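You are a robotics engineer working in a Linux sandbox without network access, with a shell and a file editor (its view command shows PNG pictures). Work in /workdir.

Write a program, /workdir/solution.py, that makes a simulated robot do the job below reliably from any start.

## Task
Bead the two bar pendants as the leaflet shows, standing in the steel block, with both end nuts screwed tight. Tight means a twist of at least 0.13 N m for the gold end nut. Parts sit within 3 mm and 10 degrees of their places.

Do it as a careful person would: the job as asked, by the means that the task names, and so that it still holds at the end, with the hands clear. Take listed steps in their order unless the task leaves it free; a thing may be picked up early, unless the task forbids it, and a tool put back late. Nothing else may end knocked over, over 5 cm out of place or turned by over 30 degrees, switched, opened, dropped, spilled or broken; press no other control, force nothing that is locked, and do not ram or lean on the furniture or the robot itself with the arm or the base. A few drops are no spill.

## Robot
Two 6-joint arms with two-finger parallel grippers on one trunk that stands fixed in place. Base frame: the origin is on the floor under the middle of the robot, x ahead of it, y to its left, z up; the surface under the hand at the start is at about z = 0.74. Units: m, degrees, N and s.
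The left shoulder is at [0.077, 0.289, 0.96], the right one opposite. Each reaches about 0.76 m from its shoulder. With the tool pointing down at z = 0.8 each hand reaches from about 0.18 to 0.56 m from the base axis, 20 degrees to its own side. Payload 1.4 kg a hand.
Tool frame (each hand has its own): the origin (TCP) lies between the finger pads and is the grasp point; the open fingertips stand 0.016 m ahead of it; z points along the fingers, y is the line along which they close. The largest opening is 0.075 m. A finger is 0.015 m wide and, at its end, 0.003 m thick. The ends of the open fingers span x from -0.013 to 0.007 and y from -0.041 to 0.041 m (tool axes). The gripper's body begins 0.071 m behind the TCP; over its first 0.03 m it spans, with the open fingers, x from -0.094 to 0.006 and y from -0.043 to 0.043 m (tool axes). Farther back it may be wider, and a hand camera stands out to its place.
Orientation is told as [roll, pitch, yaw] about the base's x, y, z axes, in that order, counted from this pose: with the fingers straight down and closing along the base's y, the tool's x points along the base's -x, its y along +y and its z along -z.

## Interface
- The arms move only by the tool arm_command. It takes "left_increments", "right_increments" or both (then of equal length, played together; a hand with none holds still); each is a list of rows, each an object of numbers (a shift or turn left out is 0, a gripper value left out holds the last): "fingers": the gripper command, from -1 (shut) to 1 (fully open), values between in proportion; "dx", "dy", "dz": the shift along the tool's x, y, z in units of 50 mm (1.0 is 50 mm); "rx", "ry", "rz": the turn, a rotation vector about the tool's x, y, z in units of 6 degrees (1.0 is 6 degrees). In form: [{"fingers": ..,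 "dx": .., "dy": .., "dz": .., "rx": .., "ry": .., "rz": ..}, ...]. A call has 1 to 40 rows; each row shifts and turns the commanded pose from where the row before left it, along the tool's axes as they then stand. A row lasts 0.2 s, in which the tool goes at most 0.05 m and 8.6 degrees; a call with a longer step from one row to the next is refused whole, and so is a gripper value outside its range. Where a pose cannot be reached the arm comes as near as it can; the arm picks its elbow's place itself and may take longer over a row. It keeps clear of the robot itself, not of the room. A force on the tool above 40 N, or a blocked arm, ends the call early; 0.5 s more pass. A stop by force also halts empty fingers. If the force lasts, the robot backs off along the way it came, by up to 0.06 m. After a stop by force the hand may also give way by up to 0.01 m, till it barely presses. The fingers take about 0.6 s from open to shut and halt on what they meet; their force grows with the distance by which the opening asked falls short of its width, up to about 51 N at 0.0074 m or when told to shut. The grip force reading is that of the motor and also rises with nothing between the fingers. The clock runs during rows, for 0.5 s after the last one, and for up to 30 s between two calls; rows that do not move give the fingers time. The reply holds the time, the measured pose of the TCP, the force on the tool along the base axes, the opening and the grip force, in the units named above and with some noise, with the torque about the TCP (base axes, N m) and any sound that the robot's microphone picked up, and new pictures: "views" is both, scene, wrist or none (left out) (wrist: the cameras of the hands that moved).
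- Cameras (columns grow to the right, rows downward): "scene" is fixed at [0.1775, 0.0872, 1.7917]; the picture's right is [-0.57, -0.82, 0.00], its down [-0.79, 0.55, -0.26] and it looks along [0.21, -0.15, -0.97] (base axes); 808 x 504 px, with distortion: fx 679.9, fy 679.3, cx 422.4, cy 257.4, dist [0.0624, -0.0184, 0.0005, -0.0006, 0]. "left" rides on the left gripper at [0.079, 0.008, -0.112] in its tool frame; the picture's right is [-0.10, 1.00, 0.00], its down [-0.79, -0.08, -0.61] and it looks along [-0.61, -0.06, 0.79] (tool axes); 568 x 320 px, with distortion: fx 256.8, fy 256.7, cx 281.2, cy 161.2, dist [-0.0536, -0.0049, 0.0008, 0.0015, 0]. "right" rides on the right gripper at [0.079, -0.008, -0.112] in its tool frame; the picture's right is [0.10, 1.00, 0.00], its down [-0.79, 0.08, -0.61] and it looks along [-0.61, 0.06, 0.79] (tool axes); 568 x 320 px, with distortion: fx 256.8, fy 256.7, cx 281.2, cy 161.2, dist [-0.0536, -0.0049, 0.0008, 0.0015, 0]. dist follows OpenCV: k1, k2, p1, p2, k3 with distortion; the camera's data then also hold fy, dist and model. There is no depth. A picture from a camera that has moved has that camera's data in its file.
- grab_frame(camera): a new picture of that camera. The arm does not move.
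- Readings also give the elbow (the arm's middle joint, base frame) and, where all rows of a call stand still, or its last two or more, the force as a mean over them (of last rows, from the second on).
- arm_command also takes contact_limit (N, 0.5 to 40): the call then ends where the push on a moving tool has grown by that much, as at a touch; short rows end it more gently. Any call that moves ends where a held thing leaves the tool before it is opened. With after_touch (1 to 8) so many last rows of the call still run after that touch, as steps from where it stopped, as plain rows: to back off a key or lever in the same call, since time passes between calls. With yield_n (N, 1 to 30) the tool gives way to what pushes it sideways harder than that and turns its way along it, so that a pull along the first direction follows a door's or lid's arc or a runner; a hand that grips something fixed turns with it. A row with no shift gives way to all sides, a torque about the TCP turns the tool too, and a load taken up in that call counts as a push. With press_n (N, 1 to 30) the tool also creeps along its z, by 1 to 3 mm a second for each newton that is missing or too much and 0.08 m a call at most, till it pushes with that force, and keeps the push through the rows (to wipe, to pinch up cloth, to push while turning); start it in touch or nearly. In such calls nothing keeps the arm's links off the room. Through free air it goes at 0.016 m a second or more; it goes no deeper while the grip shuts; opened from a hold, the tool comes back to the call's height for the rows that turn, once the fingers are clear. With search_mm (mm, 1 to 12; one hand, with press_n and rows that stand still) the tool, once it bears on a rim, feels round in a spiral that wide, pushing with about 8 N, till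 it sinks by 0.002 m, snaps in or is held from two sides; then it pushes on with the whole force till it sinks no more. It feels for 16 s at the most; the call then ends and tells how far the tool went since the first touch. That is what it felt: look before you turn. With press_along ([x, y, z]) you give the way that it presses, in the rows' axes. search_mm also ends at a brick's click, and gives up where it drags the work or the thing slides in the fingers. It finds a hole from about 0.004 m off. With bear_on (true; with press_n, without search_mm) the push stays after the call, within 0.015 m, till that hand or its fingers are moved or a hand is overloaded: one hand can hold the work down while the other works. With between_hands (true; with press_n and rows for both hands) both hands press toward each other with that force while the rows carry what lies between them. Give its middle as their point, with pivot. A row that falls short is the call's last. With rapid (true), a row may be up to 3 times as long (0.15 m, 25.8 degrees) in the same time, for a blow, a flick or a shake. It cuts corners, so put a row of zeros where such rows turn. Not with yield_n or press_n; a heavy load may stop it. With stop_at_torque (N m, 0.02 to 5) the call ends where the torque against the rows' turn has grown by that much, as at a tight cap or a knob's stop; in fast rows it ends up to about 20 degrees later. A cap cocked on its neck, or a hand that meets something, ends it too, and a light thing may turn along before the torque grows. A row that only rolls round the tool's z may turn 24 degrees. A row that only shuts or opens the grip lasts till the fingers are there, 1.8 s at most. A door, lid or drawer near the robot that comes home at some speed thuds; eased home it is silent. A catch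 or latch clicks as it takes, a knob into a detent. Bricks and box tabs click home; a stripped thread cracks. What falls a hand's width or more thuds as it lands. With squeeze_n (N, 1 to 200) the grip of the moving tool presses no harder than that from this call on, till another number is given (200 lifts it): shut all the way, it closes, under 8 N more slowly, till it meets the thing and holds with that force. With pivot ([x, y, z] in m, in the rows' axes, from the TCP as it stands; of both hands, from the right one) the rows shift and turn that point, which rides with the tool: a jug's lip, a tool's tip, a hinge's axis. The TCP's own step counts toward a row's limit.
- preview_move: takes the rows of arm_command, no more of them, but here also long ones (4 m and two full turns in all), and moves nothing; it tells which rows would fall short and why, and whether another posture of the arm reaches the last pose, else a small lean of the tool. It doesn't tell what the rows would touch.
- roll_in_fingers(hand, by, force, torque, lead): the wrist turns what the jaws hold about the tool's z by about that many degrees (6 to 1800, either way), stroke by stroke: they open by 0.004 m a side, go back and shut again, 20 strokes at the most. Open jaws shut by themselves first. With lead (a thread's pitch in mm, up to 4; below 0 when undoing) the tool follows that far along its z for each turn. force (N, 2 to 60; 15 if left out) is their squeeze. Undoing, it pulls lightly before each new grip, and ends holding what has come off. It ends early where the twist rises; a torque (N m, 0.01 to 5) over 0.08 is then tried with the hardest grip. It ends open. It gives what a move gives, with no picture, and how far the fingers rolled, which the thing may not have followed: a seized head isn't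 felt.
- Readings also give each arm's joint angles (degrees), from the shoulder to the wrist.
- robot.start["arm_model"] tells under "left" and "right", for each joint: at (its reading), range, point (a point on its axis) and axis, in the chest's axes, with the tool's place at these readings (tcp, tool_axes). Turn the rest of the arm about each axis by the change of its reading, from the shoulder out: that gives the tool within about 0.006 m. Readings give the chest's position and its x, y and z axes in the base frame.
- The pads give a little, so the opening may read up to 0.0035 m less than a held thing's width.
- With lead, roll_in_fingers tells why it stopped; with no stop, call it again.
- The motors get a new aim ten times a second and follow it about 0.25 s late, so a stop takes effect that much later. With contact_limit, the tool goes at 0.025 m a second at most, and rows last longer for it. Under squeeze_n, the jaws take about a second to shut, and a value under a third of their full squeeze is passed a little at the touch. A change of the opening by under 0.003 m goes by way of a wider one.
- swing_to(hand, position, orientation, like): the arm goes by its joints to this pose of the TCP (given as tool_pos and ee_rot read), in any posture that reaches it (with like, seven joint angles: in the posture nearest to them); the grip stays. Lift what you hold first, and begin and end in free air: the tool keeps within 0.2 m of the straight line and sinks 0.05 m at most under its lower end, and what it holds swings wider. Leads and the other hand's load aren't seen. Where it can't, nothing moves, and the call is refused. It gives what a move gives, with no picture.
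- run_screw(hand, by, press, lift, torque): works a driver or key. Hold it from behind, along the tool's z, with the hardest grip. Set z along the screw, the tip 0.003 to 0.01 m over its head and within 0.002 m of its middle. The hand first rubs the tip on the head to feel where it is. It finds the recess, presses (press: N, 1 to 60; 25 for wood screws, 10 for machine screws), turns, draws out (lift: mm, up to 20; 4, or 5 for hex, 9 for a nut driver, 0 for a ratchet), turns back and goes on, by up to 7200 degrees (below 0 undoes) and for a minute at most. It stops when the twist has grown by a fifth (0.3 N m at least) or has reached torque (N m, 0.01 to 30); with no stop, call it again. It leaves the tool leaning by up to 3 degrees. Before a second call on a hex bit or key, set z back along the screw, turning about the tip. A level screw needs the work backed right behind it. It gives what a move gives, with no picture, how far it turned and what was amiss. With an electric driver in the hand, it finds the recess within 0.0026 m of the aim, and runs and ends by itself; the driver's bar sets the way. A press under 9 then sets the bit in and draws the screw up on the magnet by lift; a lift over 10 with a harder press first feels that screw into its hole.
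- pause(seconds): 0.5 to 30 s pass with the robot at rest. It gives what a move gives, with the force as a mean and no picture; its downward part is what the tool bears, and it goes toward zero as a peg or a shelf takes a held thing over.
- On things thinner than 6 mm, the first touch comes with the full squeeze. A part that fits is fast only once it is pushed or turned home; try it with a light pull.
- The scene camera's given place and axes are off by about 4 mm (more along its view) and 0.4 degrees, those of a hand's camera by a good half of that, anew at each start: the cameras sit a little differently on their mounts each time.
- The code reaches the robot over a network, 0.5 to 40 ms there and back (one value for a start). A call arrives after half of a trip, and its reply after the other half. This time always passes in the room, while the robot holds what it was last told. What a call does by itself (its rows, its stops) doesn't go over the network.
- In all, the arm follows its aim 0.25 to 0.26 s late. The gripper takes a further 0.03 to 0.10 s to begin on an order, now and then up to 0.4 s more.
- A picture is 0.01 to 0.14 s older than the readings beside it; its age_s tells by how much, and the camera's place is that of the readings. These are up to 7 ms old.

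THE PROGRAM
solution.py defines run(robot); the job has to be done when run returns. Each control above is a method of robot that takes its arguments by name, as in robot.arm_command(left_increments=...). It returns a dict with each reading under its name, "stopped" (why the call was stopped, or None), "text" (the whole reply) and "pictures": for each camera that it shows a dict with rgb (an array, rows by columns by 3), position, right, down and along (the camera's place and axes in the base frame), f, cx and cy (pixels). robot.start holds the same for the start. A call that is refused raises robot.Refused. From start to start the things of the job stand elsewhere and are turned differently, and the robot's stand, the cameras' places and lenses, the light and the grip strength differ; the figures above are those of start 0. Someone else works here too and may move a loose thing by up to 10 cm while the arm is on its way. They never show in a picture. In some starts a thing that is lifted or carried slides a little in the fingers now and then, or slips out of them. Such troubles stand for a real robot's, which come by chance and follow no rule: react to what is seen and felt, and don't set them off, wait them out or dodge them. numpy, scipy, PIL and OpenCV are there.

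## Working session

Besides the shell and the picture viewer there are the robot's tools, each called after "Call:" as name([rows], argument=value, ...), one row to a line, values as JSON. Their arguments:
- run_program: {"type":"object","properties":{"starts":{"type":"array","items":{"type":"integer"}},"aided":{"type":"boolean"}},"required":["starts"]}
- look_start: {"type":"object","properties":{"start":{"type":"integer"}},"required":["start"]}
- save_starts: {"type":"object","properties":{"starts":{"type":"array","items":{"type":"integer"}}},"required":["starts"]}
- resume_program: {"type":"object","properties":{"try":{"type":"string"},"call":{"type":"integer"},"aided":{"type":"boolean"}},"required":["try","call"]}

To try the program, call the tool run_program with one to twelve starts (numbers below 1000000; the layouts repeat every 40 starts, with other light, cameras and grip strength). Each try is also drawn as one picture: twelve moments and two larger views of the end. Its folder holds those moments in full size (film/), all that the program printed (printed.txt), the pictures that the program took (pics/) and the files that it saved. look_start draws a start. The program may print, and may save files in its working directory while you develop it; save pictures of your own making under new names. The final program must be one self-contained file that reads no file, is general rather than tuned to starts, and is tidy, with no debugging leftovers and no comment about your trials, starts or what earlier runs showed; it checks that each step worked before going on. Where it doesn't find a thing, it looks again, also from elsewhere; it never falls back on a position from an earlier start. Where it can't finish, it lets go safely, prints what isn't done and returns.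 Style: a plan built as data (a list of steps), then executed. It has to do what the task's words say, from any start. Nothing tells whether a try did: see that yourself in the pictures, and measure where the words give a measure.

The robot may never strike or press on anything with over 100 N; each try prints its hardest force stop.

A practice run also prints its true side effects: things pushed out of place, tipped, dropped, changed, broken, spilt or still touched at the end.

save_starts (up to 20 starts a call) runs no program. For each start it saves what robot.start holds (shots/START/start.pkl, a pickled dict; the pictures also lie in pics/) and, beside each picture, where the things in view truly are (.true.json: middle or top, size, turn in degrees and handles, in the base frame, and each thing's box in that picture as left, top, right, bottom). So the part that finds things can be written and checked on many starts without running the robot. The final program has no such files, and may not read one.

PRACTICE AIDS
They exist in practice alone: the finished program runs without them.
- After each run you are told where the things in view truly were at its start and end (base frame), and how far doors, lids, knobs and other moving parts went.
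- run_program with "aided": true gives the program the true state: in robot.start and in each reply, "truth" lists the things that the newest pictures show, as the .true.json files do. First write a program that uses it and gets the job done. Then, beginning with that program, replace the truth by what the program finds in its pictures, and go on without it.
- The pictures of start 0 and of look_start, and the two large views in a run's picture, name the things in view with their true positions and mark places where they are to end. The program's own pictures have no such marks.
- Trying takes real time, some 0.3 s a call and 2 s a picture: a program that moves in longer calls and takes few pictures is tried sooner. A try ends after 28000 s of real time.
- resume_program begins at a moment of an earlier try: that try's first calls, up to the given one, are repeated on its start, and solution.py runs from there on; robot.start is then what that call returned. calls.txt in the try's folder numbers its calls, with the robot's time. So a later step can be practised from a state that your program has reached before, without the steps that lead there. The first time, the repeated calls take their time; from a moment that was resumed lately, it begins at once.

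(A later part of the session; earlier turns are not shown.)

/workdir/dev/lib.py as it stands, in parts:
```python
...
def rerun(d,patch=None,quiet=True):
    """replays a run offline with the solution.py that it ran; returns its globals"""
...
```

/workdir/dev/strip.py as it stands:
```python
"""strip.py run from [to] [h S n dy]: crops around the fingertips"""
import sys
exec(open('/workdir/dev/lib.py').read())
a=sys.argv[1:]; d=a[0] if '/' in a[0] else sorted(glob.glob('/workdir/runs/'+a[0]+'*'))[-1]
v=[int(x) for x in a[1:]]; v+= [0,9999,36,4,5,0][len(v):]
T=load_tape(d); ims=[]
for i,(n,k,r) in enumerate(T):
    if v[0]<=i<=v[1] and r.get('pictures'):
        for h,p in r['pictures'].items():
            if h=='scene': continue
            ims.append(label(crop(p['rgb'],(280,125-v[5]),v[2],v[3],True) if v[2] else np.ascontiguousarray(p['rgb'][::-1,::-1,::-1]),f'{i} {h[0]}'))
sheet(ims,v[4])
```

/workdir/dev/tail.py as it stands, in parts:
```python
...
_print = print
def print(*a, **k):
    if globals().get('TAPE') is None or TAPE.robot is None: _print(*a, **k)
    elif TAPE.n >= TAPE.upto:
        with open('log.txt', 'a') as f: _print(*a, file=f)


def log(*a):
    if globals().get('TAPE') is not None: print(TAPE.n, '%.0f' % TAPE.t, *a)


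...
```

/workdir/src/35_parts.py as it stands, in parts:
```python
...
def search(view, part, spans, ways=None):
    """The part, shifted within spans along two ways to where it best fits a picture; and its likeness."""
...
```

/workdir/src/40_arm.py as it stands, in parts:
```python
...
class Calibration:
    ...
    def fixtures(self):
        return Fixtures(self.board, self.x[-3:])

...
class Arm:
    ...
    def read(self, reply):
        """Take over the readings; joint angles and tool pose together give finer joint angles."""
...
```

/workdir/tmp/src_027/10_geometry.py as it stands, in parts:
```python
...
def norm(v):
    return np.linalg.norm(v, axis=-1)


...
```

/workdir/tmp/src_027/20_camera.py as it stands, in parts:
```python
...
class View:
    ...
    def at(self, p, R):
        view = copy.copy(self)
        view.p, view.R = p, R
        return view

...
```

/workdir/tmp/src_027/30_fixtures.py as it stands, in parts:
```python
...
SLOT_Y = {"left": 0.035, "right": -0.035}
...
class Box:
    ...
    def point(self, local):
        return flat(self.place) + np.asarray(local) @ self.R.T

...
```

```bash
cd /workdir && for s in 121 122 124 125 127 131 133 134 136 140 145 157; do echo "== $s"; grep -B2 "not where" runs/028_start$s/log.txt | grep -E "sighted|colour" | sed 's/np.float64//g' | awk '!/^--/' | cut -c1-95 | head -4; done
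```

```text
== 121
128 226 sighted green [0.21 1.   0.  ] 0.55 [554.52  45.19 756.  ]
128 226 colour green [ 0.03 -0.11 -0.54] 12.9 ((2.2), 'black')
202 348 sighted white [-0.48  0.55  0.  ] 0.81 [513.3  139.59 756.  ]
202 348 colour white [ 0.06 -0.05 -0.26] 15.2 ((2.2), 'black')
== 122
112 251 sighted white [0.57 0.34 0.  ] 0.68 [456.74 210.28 756.  ]
112 251 colour white [ 0.05 -0.05 -0.25] 14.8 ((2.4), 'black')
133 317 sighted white [0.12 0.35 0.  ] 0.71 [456.63 210.21 756.  ]
133 317 colour white [ 0.05 -0.06 -0.25] 14.7 ((2.4), 'black')
== 124
134 280 sighted white [ 0.11 -0.21  0.  ] 0.75 [409.34  64.9  756.  ]
134 280 colour white [ 0.07 -0.08 -0.41] 25.9 ((0.3), 'black')
159 350 sighted white [ 0.48 -0.01  0.  ] 0.81 [409.42  64.86 756.  ]
159 350 colour white [ 0.08 -0.06 -0.42] 26.1 ((0.1), 'black')
== 125
223 404 sighted white [ 0.54 -0.04  0.  ] 0.54 [283.25 162.05 746.  ]
223 404 colour white [ 0.03 -0.   -0.26] 14.6 ((4.5), 'black')
248 478 sighted white [ 0.33 -0.17  0.  ] 0.51 [283.17 162.21 746.  ]
248 478 colour white [ 0.04 -0.02 -0.27] 15.1 ((3.2), 'black')
== 127
100 211 sighted white [0.56 0.34 0.  ] 0.67 [368.09 250.59 746.  ]
100 211 colour white [ 0.06 -0.06 -0.24] 14.6 ((2.4), 'black')
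124 279 sighted white [1.18 0.26 0.  ] 0.54 [368.25 250.66 746.  ]
124 279 colour white [ 0.06 -0.06 -0.21] 13.1 ((3.0), 'black')
== 131
83 187 sighted green [-0.28 -0.04  0.  ] 0.83 [539.89 134.93 756.  ]
83 187 colour green [ 0.04 -0.15 -0.67] 15.4 ((5.7), 'black')
107 254 sighted green [-0.12 -0.36  0.  ] 0.86 [540.06 134.27 756.  ]
107 254 colour green [ 0.04 -0.15 -0.65] 14.8 ((5.1), 'black')
== 133
139 260 sighted blue [ 9.01 -8.58  0.  ] 0.18 [699.98  65.22 746.  ]
187 375 sighted blue [-0.1   0.96  0.  ] 0.88 [618.49  46.09 746.  ]
187 375 colour blue [ 0.1   0.09 -0.64] 21.4 ((11.4), 'black')
571 1102 sighted white [-0.92  3.56  0.  ] 0.42 [ 494.55 -106.15  782.  ]
== 134
217 468 sighted white [-2.5   3.74  0.  ] 0.21 [482.14 126.5  756.  ]
241 538 sighted white [-0.26  0.49  0.  ] 0.77 [463.19 186.98 756.  ]
241 538 colour white [ 0.05 -0.05 -0.21] 12.4 ((3.5), 'black')
262 606 sighted white [0.32 0.29 0.  ] 0.77 [463.24 186.99 756.  ]
== 136
58 154 sighted red [ 0.56 -1.07  0.  ] 0.07 [187.19 -49.1  746.  ]
76 222 sighted red [ 1.69 -0.69  0.  ] 0.07 [188.32 -49.22 746.  ]
94 291 sighted red [-3.3  -6.69  0.  ] 0.05 [183.83 -55.23 746.  ]
114 385 sighted red [-3.39 -4.65  0.  ] 0.04 [182.25 -53.31 746.  ]
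== 140
100 209 sighted white [5.47 0.12 0.  ] 0.23 [272.99 295.11 756.  ]
149 367 sighted white [ 1.32 -2.08  0.  ] 0.71 [534.84 116.17 747.4 ]
149 367 colour white [ 0.03 -0.05 -0.26] 14.5 ((2.8), 'black')
190 534 sighted white [-12.57   4.59   0.  ] 0.44 [372.32 254.57 757.39]
== 145
169 355 sighted white [3.35 8.82 0.  ] 0.49 [497.61 141.82 757.39]
169 355 colour white [ 0.1  -0.06 -0.43] 28.7 ((0.1), 'black')
193 456 sighted white [ 4.9  11.46  0.  ] 0.51 [499.   144.43 757.39]
193 456 colour white [ 0.09 -0.06 -0.43] 28.0 ((0.1), 'black')
== 157
115 277 sighted green [-0.86 -1.97  0.  ] 0.18 [ 226.24 -212.5   746.  ]
211 565 sighted blue [1.85 0.45 0.  ] 0.44 [249.8   -8.16 746.  ]
211 565 colour blue [ 0.08  0.02 -0.49] 19.5 ((3.4), 'black')
235 656 sighted blue [0.38 0.6  0.  ] 0.64 [249.26  -8.17 746.  ]
```

```bash
cd /workdir && cat > tmp/t5.py <<'E'
import glob,re,numpy as np
D={}
for f in glob.glob('/workdir/runs/028*/log.txt'):
    L=open(f).read().split('\n'); k=0; sc=0
    for l in L:
        if ' grip ' in l: k=0
        m=re.search(r'sighted \w+ \[.*?\] ([\d.]+)',l)
        if m: sc=float(m.group(1))
        m=re.search(r'colour (\w+) \[(.*?)\] ([\d.]+)',l)
        if m:
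            if sc>.5: D.setdefault((m.group(1),min(k,1)),[]).append([float(x) for x in m.group(2).split()]+[float(m.group(3))])
            k+=1
np.set_printoptions(precision=2,suppress=True)
for k in sorted(D): a=np.array(D[k]); print(k,len(a),'min',a.min(0),'max',a.max(0))
E
python3 tmp/t5.py; grep -h "resting\|inspected" runs/028*/log.txt | cut -d' ' -f3- | sort | awk '{print}' | tr '\n' ';' | cut -c1-2500
```

```text
('black', 0) 4 min [ 0.08 -0.08 -0.6   0.1 ] max [ 0.12 -0.07 -0.46  1.4 ]
('black', 1) 4 min [ 0.09 -0.09 -0.69  0.7 ] max [ 0.15 -0.06 -0.53  4.1 ]
('blue', 0) 11 min [-0.07  0.12 -0.52  0.1 ] max [ 0.06  0.33 -0.2  11.4 ]
('blue', 1) 9 min [ 0.03  0.06 -0.64  2.5 ] max [ 0.1   0.26 -0.34 21.4 ]
('green', 0) 20 min [-0.22 -0.24 -0.59  0.  ] max [-0.06 -0.14 -0.29  6.5 ]
('green', 1) 18 min [-0.15 -0.22 -0.67  1.  ] max [ 0.05 -0.11 -0.4  16.6 ]
('nut', 0) 7 min [ 0.12 -0.27 -0.09  0.1 ] max [ 0.14 -0.21  0.03  1.3 ]
('nut', 1) 7 min [ 0.11 -0.29 -0.19  0.3 ] max [ 0.14 -0.22  0.21  3.  ]
('red', 0) 14 min [ 0.36 -0.09 -0.55  0.2 ] max [ 0.55 -0.01 -0.17  4.4 ]
('red', 1) 14 min [ 0.27 -0.07 -0.62  1.3 ] max [ 0.45  0.   -0.21  7.2 ]
('white', 0) 62 min [-0.01 -0.08 -0.44  0.  ] max [ 0.11 -0.    0.32 30.2 ]
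('white', 1) 53 min [-0.04 -0.08 -0.42  0.1 ] max [ 0.08 -0.    0.55 26.1 ]
('yellow', 0) 6 min [ 0.09 -0.64 -0.35  0.4 ] max [ 0.16 -0.47 -0.07  3.2 ]
('yellow', 1) 5 min [ 0.11 -0.53 -0.44  1.  ] max [ 0.14 -0.33 -0.23  7.8 ]
inspected nut 3 1.89 2.37 129 [-0.   -0.78 -0.63];inspected nut 3 2.23 1.81 0 [0. 0. 1.];inspected nut 3 2.24 1.77 0 [0. 0. 1.];inspected nut 3 2.33 2.53 90 [1. 0. 0.];inspected white 3 1.89 2.2 90 [-1.  0.  0.];inspected white 3 1.93 2.19 90 [-1.  0.  0.];inspected white 3 1.94 2.53 90 [-0.97  0.26  0.  ];inspected white 3 1.95 2.59 90 [-0.97  0.26  0.  ];inspected white 3 1.96 2.52 90 [0.26 0.97 0.  ];inspected white 3 1.96 2.53 90 [0.26 0.97 0.  ];inspected white 3 1.98 2.52 90 [0.26 0.97 0.  ];inspected white 3 2.0 2.56 90 [-0.26 -0.97  0.  ];inspected white 3 2.02 2.54 90 [-0.26 -0.97  0.  ];inspected white 3 2.06 2.56 90 [-0.97  0.26  0.  ];inspected white 3 2.1 2.54 90 [-0.97  0.26  0.  ];inspected white 3 2.15 2.71 90 [0. 1. 0.];inspected white 3 2.2 2.78 90 [-0.87 -0.5   0.  ];inspected white 3 2.33 1.64 0 [0. 0. 1.];inspected white 3 2.39 1.61 0 [0. 0. 1.];inspected white 3 2.44 1.65 0 [0. 0. 1.];resting 1.25 1.2;resting 1.31 1.17;resting 1.33 1.18;resting 1.5 2.24;resting 1.62 2.23;resting 1.66 2.29;resting 1.71 2.29;resting 1.73 2.34;resting 1.76 2.33;resting 1.77 1.98;resting 1.81 2.45;resting 1.88 1.63;resting 1.93 1.53;resting 1.94 2.12;resting 1.95 2.23;resting 2.0 2.37;resting 2.01 2.0;resting 2.02 2.13;resting 2.02 2.52;resting 2.04 2.04;resting 2.09 1.99;resting 2.09 2.03;resting 2.1 2.06;resting 2.11 2.0;resting 2.14 2.35;resting 2.19 2.01;resting 2.19 2.03;resting 2.2 1.88;resting 2.22 1.97;resting 2.31 2.3;resting 2.35 2.27;resting 2.36 2.16;resting 2.38 2.16;resting 2.38 2.36;resting 2.39 2.1;resting 2.45 2.1;resting 2.45 2.16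;resting 2.47 2.33;resting 2.48 2.26;resting 2.49 2.35;resting 2.54 2.06;
```

```bash
cd /workdir && awk '$1>=53 && $1<=80' runs/028_start125/log.txt | grep -v -E "colour|look" | cut -c1-110 | head -48; python3 dev/strip.py 028_start125 50 117 30 4 5
```

```text
53 136   upright [ 0.51  0.02 -8.77]
54 138 seated [-0.07  0.04 -0.33]
57 142 rod [-0.36 -0.39  0.  ] 0.51
57 142 ===== string red left 0
57 142 grip red [520.08 261.21 746.  ] left [-0. 21.] [ 1.    0.   13.07] True
59 149 sighted red [ 0.51 -0.53  0.  ] 1.15 [520.59 260.68 746.  ]
60 151     line up [-8.04  0.09] [-0.27  0.69  0.33 -0.21 -0.26 -0.31]
61 152     line up [-0.59 -0.03] [-0.16  0.05  0.04 -0.39 -0.02  0.  ]
62 153     line up [-1.25 -0.51] [-0.09  0.68  0.03 -0.21  0.09  0.07]
63 154     line up [-0.18 -0.39] [ 0.11 -0.02 -0.03 -0.19 -0.47 -0.05]
64 155     down [-1.13  0.56 -0.56] [-0.03  1.23 -0.12 -0.07 -0.03 -0.04]
64 155 touch 0.6
65 156 sighted red [-0.36  0.9   0.  ] 0.92 [520.23 261.58 746.  ]
65 156 off [2.34 0.48 0.39]
66 158 shut 14.1
67 160 hold [-1.78  0.   14.06] [-0.59  0.    0.21] 0.99
68 164 hold [-1.78  0.   14.06] [ 0.  0. -0.] 1.01
68 164 rod [ 0.26 -0.27  0.  ] 0.52
68 164   over [ 1.06 -2.64 11.63]
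68 164     line up [-1.47  2.24] [-0.03 -0.17  1.71 -0.99  0.1   0.04]
69 166     line up [3.5  0.05] [-0.02 -0.07  0.2  -0.34  0.28 -0.04]
70 167     line up [-0.49  0.28] [-0.02 -0.   -0.24  0.42  0.12  0.  ]
71 168     line up [0.2  0.69] [ 0.16  1.12 -0.38  0.46 -0.2   0.07]
72 169     line up [-2.28 -0.04] [-0.08  0.05  0.06 -0.12  0.31 -0.06]
73 170     line up [-1.41  0.12] [-0.04  0.01 -0.01 -0.67  0.11  0.08]
74 171     line up [1.12 0.06] [ 0.04  0.02 -0.01 -0.4  -0.05 -0.06]
75 172     line up [-0.49 -0.06] [-0.15  0.03 -0.28  0.47  0.05  0.02]
76 173     down [-0.73  1.06 -2.07] [ 0.07  1.2  -0.5   0.35 -0.08  0.01]
77 174 hold [-1.66  0.   14.02] [ 0.12  0.   -0.04] 0.94
77 174 rod [ 0.53 -0.55  0.  ] 0.38
77 174   over [-0.63  0.9   7.37]
77 174     line up [-3.76 -0.9 ] [ 0.14 -1.11 -0.14 -0.08 -0.03 -0.07]
78 176     line up [ 0.33 -0.25] [ 0.   -0.06 -0.36  0.04 -0.39  0.  ]
79 176     line up [ 0.08 -0.28] [-0.06  0.78  0.04 -0.11  0.01  0.02]
80 178     down [ 0.54 -0.03 -1.27] [-0.03  1.3  -0.15  0.27 -0.01 -0.03]
```

View /workdir/tmp/a.png

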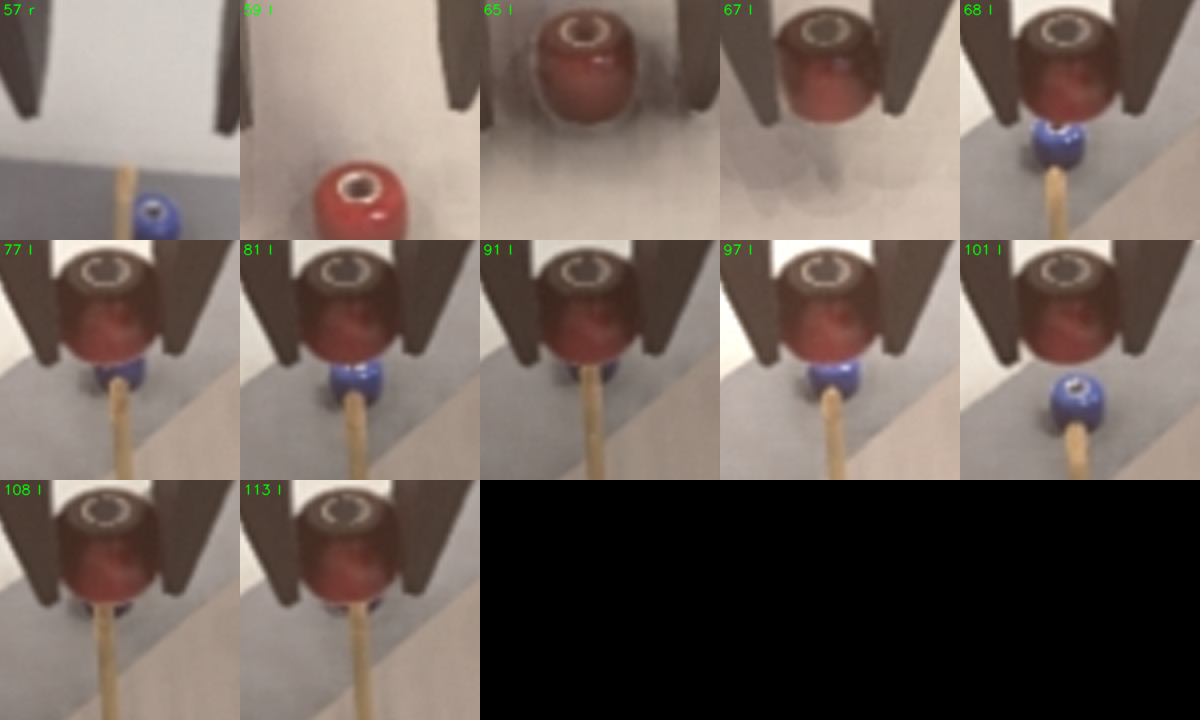

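```bash
cd /workdir && cat > dev/downs.py <<'E'
"""downs.py RUN [v]: every descent onto a rod: estimate against truth"""
exec(open('/workdir/dev/lib.py').read())
import re
def downs(d):
    T=pickle.load(open(d+'/tape.pkl','rb')); out=[]; over=False; tries=0
    for l in open(d+'/log.txt'):
        w=l.split()
        if '=====' in l: name,side=w[4],w[5]
        if ' grip ' in l: over=False; tries=0; hand='left' if ' left ' in l else 'right'; gl=re.findall(r'\[(.*?)\]',l)[1]
        if ' over ' in l: over=True; n0=int(w[0]); ov=np.array(re.findall(r'\[(.*?)\]',l)[0].split(),float)
        if ' down ' in l and over and 'put' not in l:
            n=int(w[0]); e,lag=[np.array(x.split(),float) for x in re.findall(r'\[(.*?)\]',l)]
            def rel(n):
                t=T[n][2]['truth']; blk=[x for x in t if 'block' in x['name']]
                if not blk: return None
                tip=np.array(blk[0]['centre'])*[1,1,0]+[0,SLOT_Y[side],.84]
                c=[x for x in t if name in x['name'].split()]
                if not c: return None
                c=min(c,key=lambda x:norm(np.array(x['centre'])-tip-[0,0,.008])); bars=[x for x in t if 'bar' in x['name']]
                return (np.array(c['centre'])-tip)*1e3-[0,0,8 if name=='nut' else 6],c['tilt'],min(bars,key=lambda x:norm(np.array(x['centre'])-tip))['tilt'] if bars else -1
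            out.append(dict(n=n,name=name,side=side,hand=hand,tries=tries,e=e,lag=lag,true=rel(n),before=rel(n-1),calls=n-n0,over=ov,true_over=rel(n0),q=np.array(T[n][2][hand+'_joint angles']),gl=gl)); tries+=1; over=False
    return out
if __name__=='__main__':
  for d in sorted(glob.glob('/workdir/runs/'+sys.argv[1]+'*')):
    D=downs(d)
    if len(sys.argv)>2:
        for o in D: _print(o['n'],o['name'],o['hand'][0],o['tries'],'calls',o['calls'],'est',o['e'].round(1),'true',*o['true'] or '','before',*(o['before'] or [''])[:1],'over',o['over'][2],o['true_over'] and o['true_over'][0][2].round(),'lag',o['lag'][1],'q3',o['q'][3])
    else: _print(d[-3:],*[f"{o['name'][:2]}{o['hand'][0]}{o['side'][0].upper()}{-o['e'][2]:.1f}" if o['tries']==0 else f"/{-o['e'][2]:.1f}" for o in D])
E
python3 dev/downs.py 028; python3 dev/downs.py 028_start125 v
```

```text
121 rerL4.3 grlR2.6 /5.4
122 relL4.7 grlR6.0
124 relL2.7 /-0.2 /1.6 /4.6 grlR4.3
125 relL2.1 /1.3 /2.8 /0.3 /0.8 /0.4 /0.9 /0.7 rerL5.6 grlR2.4 /2.5 /5.1
127 rerL3.4 grrR5.6
131 rerL3.3
133 rerL2.7 /2.1 /4.3 grrR4.4 whrL4.0 blrR2.1 /3.2 blrL3.0 yerR2.3 /2.0 /0.9 /1.0 /1.0 /1.6 /2.2 /1.6 yerR5.3 whrL0.2 /0.6 /0.6 /1.4 /3.4
134 relL5.8 grlR4.9 whrL3.5 blrR4.8 bllL7.4 yelR5.2
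136
140 rerL3.9 grlR5.2
145 rerL0.7 /3.4 grrR4.1 whrL3.9
157 relL5.3 grrR5.6 whrL7.1 bllR3.8 bllL2.5 /2.7 /5.3 yerR6.6 whrL4.2 blrR6.6 nurL5.0 nurR4.8
76 red l 0 calls 8 est [-0.7  1.1 -2.1] true [-1.  1. -2.] 1 0 before [1. 0. 6.] over 11.63 12.0 lag 1.2 q3 56.1
80 red l 1 calls 3 est [ 0.5 -0.  -1.3] true [ 1. -1. -1.] 1 0 before [ 2. -2.  7.] over 7.37 7.0 lag 1.3 q3 56.7
90 red l 2 calls 9 est [-0.2  0.8 -2.8] true [-2.  1. -3.] 1 1 before [-1.  1.  4.] over 6.76 7.0 lag 0.94 q3 56.5
96 red l 3 calls 5 est [ 0.4 -1.3 -0.3] true [-3.  2. -1.] 1 0 before [-2.  2.  5.] over 4.81 5.0 lag 1.16 q3 56.6
100 red l 4 calls 3 est [ 1.9 -1.3 -0.8] true [ 4. -4. -1.] 1 1 before [ 4. -4.  7.] over 9.94 10.0 lag 1.26 q3 56.5
107 red l 5 calls 6 est [ 0.3 -0.2 -0.4] true [-3.  1. -1.] 2 0 before [-2.  0.  7.] over 8.46 8.0 lag 1.19 q3 56.5
112 red l 6 calls 4 est [-0.3  0.2 -1. ] true [-3.  5. -1.] 3 1 before [-3.  4.  5.] over 4.96 5.0 lag 1.13 q3 56.7
117 red l 7 calls 4 est [ 0.4  0.1 -0.7] true [-3.  1.  2.] 1 0 before [-2.  0.  8.] over 6.84 9.0 lag 1.27 q3 57.2
153 red r 0 calls 4 est [-1.4 -1.2 -5.6] true [-2.  0. -6.] 1 1 before [0. 1. 6.] over 13.47 14.0 lag 0.58 q3 90.1
187 green l 0 calls 16 est [-1.   2.1 -2.4] true [-1.  0. -2.] 0 0 before [-1.  0. -2.] over 17.18 17.0 lag 0.8 q3 43.2
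200 green l 1 calls 10 est [-0.   0.2 -2.6] true [ 0. -1. -2.] 0 0 before [ 0. -1. -2.] over 6.06 6.0 lag 1.07 q3 45.3
207 green l 2 calls 4 est [-0.3  0.5 -5.1] true [-1.  0. -5.] 0 0 before [-1.  0. -5.] over 6.68 6.0 lag 0.66 q3 45.7
```

```bash
cd /workdir && python3 dev/downs.py 028_start133 v | tail -14; python3 dev/downs.py 028_start145 v; awk '$1>=128 && $1<=142' runs/028_start145/log.txt | grep -v -E "colour|look|line up" | cut -c1-110; python3 dev/strip.py 028_start145 112 142 30 4 5
```

```text
358 yellow r 0 calls 5 est [-1.1  1.8 -2.3] true [-1.  2. -3.] 1 1 before [2. 1. 5.] over 13.8 14.0 lag 1.13 q3 95.0
366 yellow r 1 calls 7 est [-1.4  0.8 -2. ] true [ 0.  2. -2.] 3 1 before [2. 1. 5.] over 8.32 8.0 lag 1.24 q3 96.8
375 yellow r 2 calls 8 est [-0.8  1.  -0.9] true [-3.  1. -1.] 8 0 before [-1.  1.  6.] over 10.49 10.0 lag 1.37 q3 98.4
385 yellow r 3 calls 9 est [ 1.3  2.9 -1. ] true [ 1.  4. -1.] 13 1 before [1. 3. 3.] over 9.47 9.0 lag 1.23 q3 100.0
395 yellow r 4 calls 9 est [-0.3  2.  -1. ] true [ 1.  4. -1.] 17 0 before [2. 4. 6.] over 12.2 12.0 lag 1.21 q3 101.5
404 yellow r 5 calls 8 est [ 0.4  1.5 -1.6] true [-4.  2. -2.] 20 0 before [-3.  2.  4.] over 11.08 10.0 lag 1.18 q3 103.1
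413 yellow r 6 calls 8 est [-1.8  1.9 -2.2] true [-3.  5. -3.] 24 0 before [-1.  5.  6.] over 10.67 10.0 lag 1.08 q3 104.3
423 yellow r 7 calls 9 est [-3.   1.8 -1.6] true [-4.  3. -3.] 29 0 before [-1.  3.  6.] over 11.87 11.0 lag 1.31 q3 105.6
471 yellow r 0 calls 8 est [-2.6  1.8 -5.3] true [-3.  2. -6.] 4 2 before [0. 2. 2.] over 13.1 13.0 lag 0.95 q3 96.6
494 white r 0 calls 8 est [-1.4  2.8 -0.2] true [-1.  4. -1.] 3 0 before [1. 2. 2.] over 13.7 13.0 lag 1.41 q3 88.0
504 white r 1 calls 9 est [-1.4  3.3 -0.6] true [ 0.  5. -1.] 8 0 before [2. 3. 2.] over 9.49 9.0 lag 1.34 q3 89.5
513 white r 2 calls 8 est [-1.9  2.8 -0.6] true [-3.  3. -1.] 13 0 before [-1.  3.  5.] over 9.48 9.0 lag 1.32 q3 91.3
525 white r 3 calls 11 est [-1.2  3.5 -1.4] true [-1.  6. -2.] 20 0 before [1. 4. 5.] over 9.57 9.0 lag 1.26 q3 93.0
535 white r 4 calls 9 est [-2.4  2.2 -3.4] true [ 0.  6. -5.] 25 2 before [3. 6. 7.] over 9.68 9.0 lag 1.05 q3 94.5
82 red r 0 calls 8 est [-0.1 -0.3 -0.7] true [-2.  2. -1.] 1 0 before [-1.  2.  4.] over 13.77 14.0 lag 1.18 q3 71.1
87 red r 1 calls 4 est [-1.4 -0.6 -3.4] true [-1.  0. -3.] 1 0 before [1. 2. 7.] over 8.31 8.0 lag 0.85 q3 71.0
104 green r 0 calls 4 est [-1.2 -0.4 -4.1] true [-2. -1. -4.] 1 1 before [0. 0. 5.] over 15.37 15.0 lag 0.86 q3 87.2
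136 white r 0 calls 4 est [-0.1 -0.1 -3.9] true [ 3.  4. -7.] 0 3 before [5. 5. 5.] over 16.55 14.0 lag 0.77 q3 83.7
131 240 hold [ 1.49 -0.   13.2 ] [ 0.88  0.   -0.47] 0.33
132 243 hold [ 4.45  0.12 11.58] [ 2.96  0.12 -1.62] 0.42
132 243 rod [0.62 1.18 0.  ] 0.68
132 243   over [-3.35 -0.71 16.55]
136 248     down [-0.07 -0.14 -3.87] [-0.01  0.77 -0.07  0.16 -0.01 -0.04]
137 250 lowered [-0.23  0.35 -0.55]
140 254 on bar white [-3.86 -2.36  0.  ] 0.17
141 256 on bar white [-1.9  -4.01  0.  ] 0.24
142 260 on bar white [-2.1  -1.18  0.  ] 0.19
142 260 ===== string white left 1
```

View /workdir/tmp/a.png

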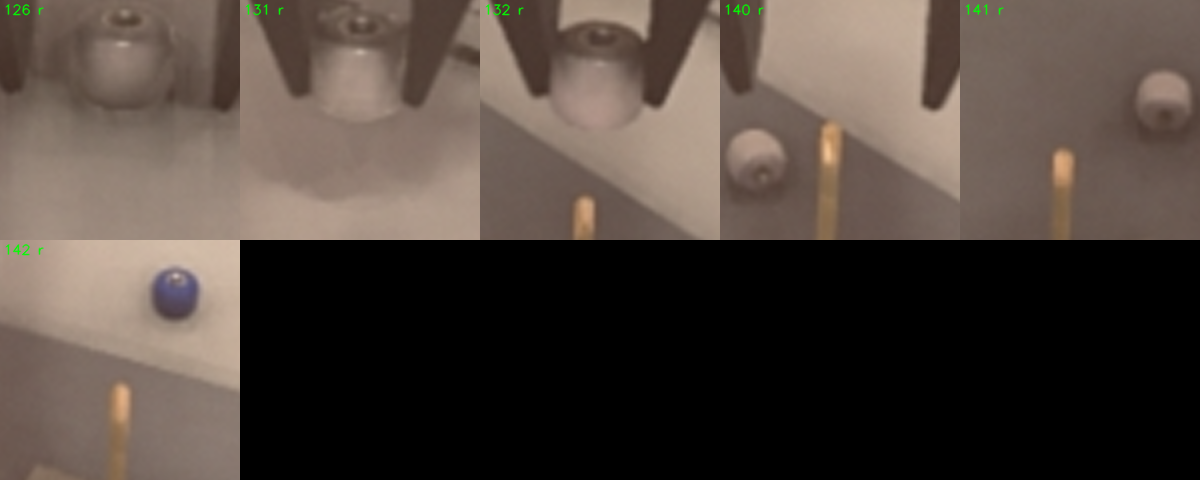

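```bash
cd /workdir && cat > dev/holds.py <<'E'
"""holds.py RUN: true place of the held part in the tool frame (through the program's calibration) at each measure_hold"""
exec(open('/workdir/dev/lib.py').read())
def collect(d):
    rows=[]
    def patch(G):
        J=G['Job']; m0=J.measure_hold
        def mh(self,view):
            before=self.hold.point; m0(self,view); T=G['TAPE']
            allt=[t for n,k,r in T.log[:40] for t in r.get('truth') or []]
            B=np.array([t for t in allt if 'board' in t['name']][0]['centre'])*[1,1,0]
            arm=self.arm; p,R=arm.pose; nm=self.hold.part.name
            c=[t for t in T.truth if nm in t['name'].split()]
            if not c: return
            w=[self.fixtures.board.point(np.array(t['centre'])-B) for t in c]; k=int(np.argmin([norm(x-p) for x in w]))
            true=w[k]-(0.0215*R@self.hold.axis if nm=='bar' else 0)
            v=view.at(*arm.mount)
            rows.append(dict(run=d,n=T.n,name=nm,hand=arm.hand,before=before,est=self.hold.point,axis=self.hold.axis,true=(true-p)@R,tilt=c[k]['tilt'],yaw=c[k]['yaw'],R=R,p=p,id=id(self.hold.part),located=view.located,opening=arm.opening,
                 view=dict(rgb=cv2.imencode('.png',v.rgb)[1],p=v.p,R=v.R,f=v.f,c=v.c,dist=v.dist,opening=arm.opening)))
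        J.measure_hold=mh
    rerun(d,patch); return rows
if __name__=='__main__':
    for d in sorted(glob.glob('/workdir/runs/'+sys.argv[1]+'*')):
        if len(sys.argv)>2 and int(d[-1])%2!=int(sys.argv[2]): continue
        pickle.dump(collect(d),open(d+'/holds.pkl','wb'))
E
time (python3 dev/holds.py 028 0 >/dev/null & python3 dev/holds.py 028 1 > /dev/null; wait)
```

```text
Still running in the background as job /tmp/bash_jobs.1000/f88857bddfc0 (pid 7785).
```

```bash
cd /workdir && awk '$1>=486 && $1<=504' runs/028_start133/log.txt | grep -v -E "colour" | cut -c1-110; awk '$1>=171 && $1<=188' runs/028_start125/log.txt | grep -v -E "colour" | cut -c1-110
```

```text
486 961 look r True 211/227
486 961 hold [ 2.21 -0.01 12.58] [ 0.12  0.12 -0.05] 0.69
486 961 rod [0.28 0.27 0.  ] 0.67
486 961   over [ 0.1   2.02 13.7 ]
486 961     line up [-3.3  -1.77] [-0.25  0.94  0.23  0.01 -0.02 -0.32]
487 962     line up [-0.51 -1.7 ] [-0.25  0.04 -0.35 -0.07 -0.23 -0.02]
488 963     line up [-0.65 -3.24] [-0.22  1.08 -0.3   0.29  0.03  0.06]
489 964     line up [ 0.45 -1.74] [-0.24  0.06 -0.32  0.09 -0.34 -0.02]
490 965     line up [-1.25 -1.65] [-0.19  0.07 -0.35  0.4  -0.46 -0.  ]
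491 966     line up [ 0.18 -1.14] [-0.24 -0.05 -0.27  0.01 -0.25  0.07]
492 967     line up [ 0.14 -2.13] [-0.28  0.01  0.   -0.01 -0.29 -0.01]
494 969     down [-1.36  2.85 -0.19] [-0.36  1.41 -0.38  0.45  0.21  0.13]
495 970 look r True 206/221
495 970 hold [ 2.21 -0.13 12.58] [ 0.   -0.12 -0.  ] 0.82
495 970 rod [0.13 0.19 0.  ] 0.59
495 970   over [1.18 4.81 9.49]
495 970     line up [-2.81 -4.36] [-0.28 -0.94 -0.14 -0.16  0.2  -0.01]
496 972     line up [-0.88 -1.84] [-0.34  0.   -0.05 -0.42 -0.1   0.02]
497 972     line up [ 1.37 -0.83] [-0.14 -0.04 -0.02 -0.06 -0.26  0.01]
498 974     line up [ 1.58 -1.38] [-0.06  0.74 -0.36  0.45 -0.07 -0.02]
499 974     line up [ 0.88 -1.37] [-0.21  0.07 -0.05  0.68 -0.25  0.01]
500 975     line up [-0.06 -1.33] [-0.15  0.02 -0.19  0.87 -0.31  0.02]
501 976     line up [-0.29 -2.25] [-0.25 -0.04 -0.07  0.07 -0.46 -0.02]
502 977     line up [ 0.43 -1.77] [-0.21 -0.    0.04 -0.22 -0.54  0.  ]
504 979     down [-1.4   3.34 -0.59] [-0.26  1.34 -0.34  0.53  0.01 -0.03]
171 335 look l True 221/224
171 335 hold [-0.33 -0.   14.12] [ 0.   -0.12 -0.  ] 0.63
171 335 rod [ 0.52 -1.45  0.  ] 0.59
171 335   over [ 0.05 -0.32 17.18]
171 335     line up [-3.45  0.07] [-0.22 -0.23 -0.04  0.07  0.13  0.08]
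173 338     line up [0.15 0.02] [-0.05 -0.1   0.25 -0.44 -0.02 -0.07]
175 340     line up [-0.7  -0.24] [ 0.    0.74 -0.17 -0.1  -0.09  0.05]
177 342     line up [0.79 0.87] [-0.06  0.1  -0.22  0.04  0.01  0.03]
179 344     line up [-1.82  0.71] [-0.03 -0.06  0.2  -0.31  0.58  0.01]
181 346     line up [-0.75 -0.46] [-0.01 -0.07  0.49 -0.85  0.4  -0.04]
183 348     line up [0.54 0.23] [ 0.01  0.03  0.06 -0.71 -0.23 -0.  ]
187 353     down [-1.05  2.13 -2.38] [ 0.02  0.8   0.23 -0.18 -0.04 -0.02]
```

```bash
cd /workdir && cat > tmp/t5.py <<'E'
import glob,re,numpy as np
np.set_printoptions(precision=2,suppress=True)
for s in (121,125,133,157):
    f='/workdir/runs/028_start%d/log.txt'%s; R={}; prev=''
    for l in open(f):
        m=re.search(r'look (\w)',l)
        if m: h=m.group(1)
        if 'line up' in l and 'line up' in prev:
            R.setdefault((h,int(l.split()[0])//110),[]).append(np.array(re.findall(r'\[(.*?)\]',l)[1].split(),float)[[0,2,5]])
        prev=l
    print(s,*[f'{k[0]}{k[1]*110}:{np.median(v,0)}' for k,v in sorted(R.items())])
E
python3 tmp/t5.py; grep -h -E "stopped|short" runs/028_start{133,157,136}/log.txt | cut -c1-420
```

```text
121 l110:[ 0.04 -0.02 -0.01] l220:[ 0.02 -0.02  0.  ] l330:[-0.06 -0.03  0.03] r0:[0.02 0.   0.  ] r110:[-0.02 -1.94  0.  ]
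125 l0:[0. 0. 0.] l110:[-0.01  0.01  0.01] r0:[ 0.01 -0.02 -0.01] r110:[0.   0.01 0.01] r220:[0. 0. 0.] r330:[ 0.   -0.02  0.  ]
133 l110:[-0.02  0.31  0.  ] l220:[-0.08 -0.01 -0.01] r0:[ 0.   -0.01  0.  ] r110:[ 0.02 -0.01 -0.01] r220:[ 0.01 -0.03 -0.01] r330:[-0.17 -0.11  0.01] r440:[-0.22 -0.09  0.01]
157 l0:[-0.01  0.01 -0.04] l110:[-0.01  0.12 -0.04] l220:[-0.01 -0.01  0.  ] r0:[-0.01 -0.01  0.01] r110:[-0.04 -0.03  0.  ] r220:[-0.02  0.02 -0.12] r330:[-0.03  0.   -0.04] r440:[-0.03  0.01 -0.01]
!!!! stopped 311 stopped in row 28 (left hand): the arm was blocked (forearm on something outside); the commanded pose is now the measured one
311 685 short []
string yellow (right): the left arm was stopped on its way
132 353 short ["left hand out of reach, approached as far as the arm can: row 19 (row 19: the arm would meet the robot's body; short by 0.006 m and 0.0 degrees)"]
string green (right): the left arm was stopped on its way
!!!! stopped 209 stopped in row 4 (left hand): the force on the tool passed its limit at 40 N (the readings are from after the stop); the commanded pose is now the measured one
209 564 short []
31 97 short ["right hand out of reach, approached as far as the arm can: row 1 (row 1: the arm would meet the robot's body; short by 0.008 m and 2.0 degrees)"]
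```

```bash
cd /workdir; ls; wc -l src/*; cat /tmp/bash_jobs.1000/f88857bddfc0/rc 2>/dev/null; ls runs | tail -20; ls runs/028*/holds.pkl; ps aux | grep python | head
```

```text
dev
exp
pics
runs
shots
solution.py
src
start0
tmp
   17 src/00_head.py
  137 src/10_geometry.py
  190 src/20_camera.py
  200 src/30_fixtures.py
  171 src/35_parts.py
  117 src/37_survey.py
  400 src/40_arm.py
   93 src/50_space.py
  154 src/55_choices.py
  217 src/58_bench.py
  252 src/60_job.py
   43 src/90_plan.py
 1991 total
026_start117
026_start87
026_start91
026_start94
026_start95
026_start96
027_start87
027_start96
028_start121
028_start122
028_start124
028_start125
028_start127
028_start131
028_start133
028_start134
028_start136
028_start140
028_start145
028_start157
runs/028_start121/holds.pkl
runs/028_start122/holds.pkl
runs/028_start124/holds.pkl
runs/028_start125/holds.pkl
runs/028_start127/holds.pkl
runs/028_start131/holds.pkl
runs/028_start134/holds.pkl
runs/028_start136/holds.pkl
agent     7865  0.0  0.0   4320  2608 ?        S    05:11   0:00 grep python
```

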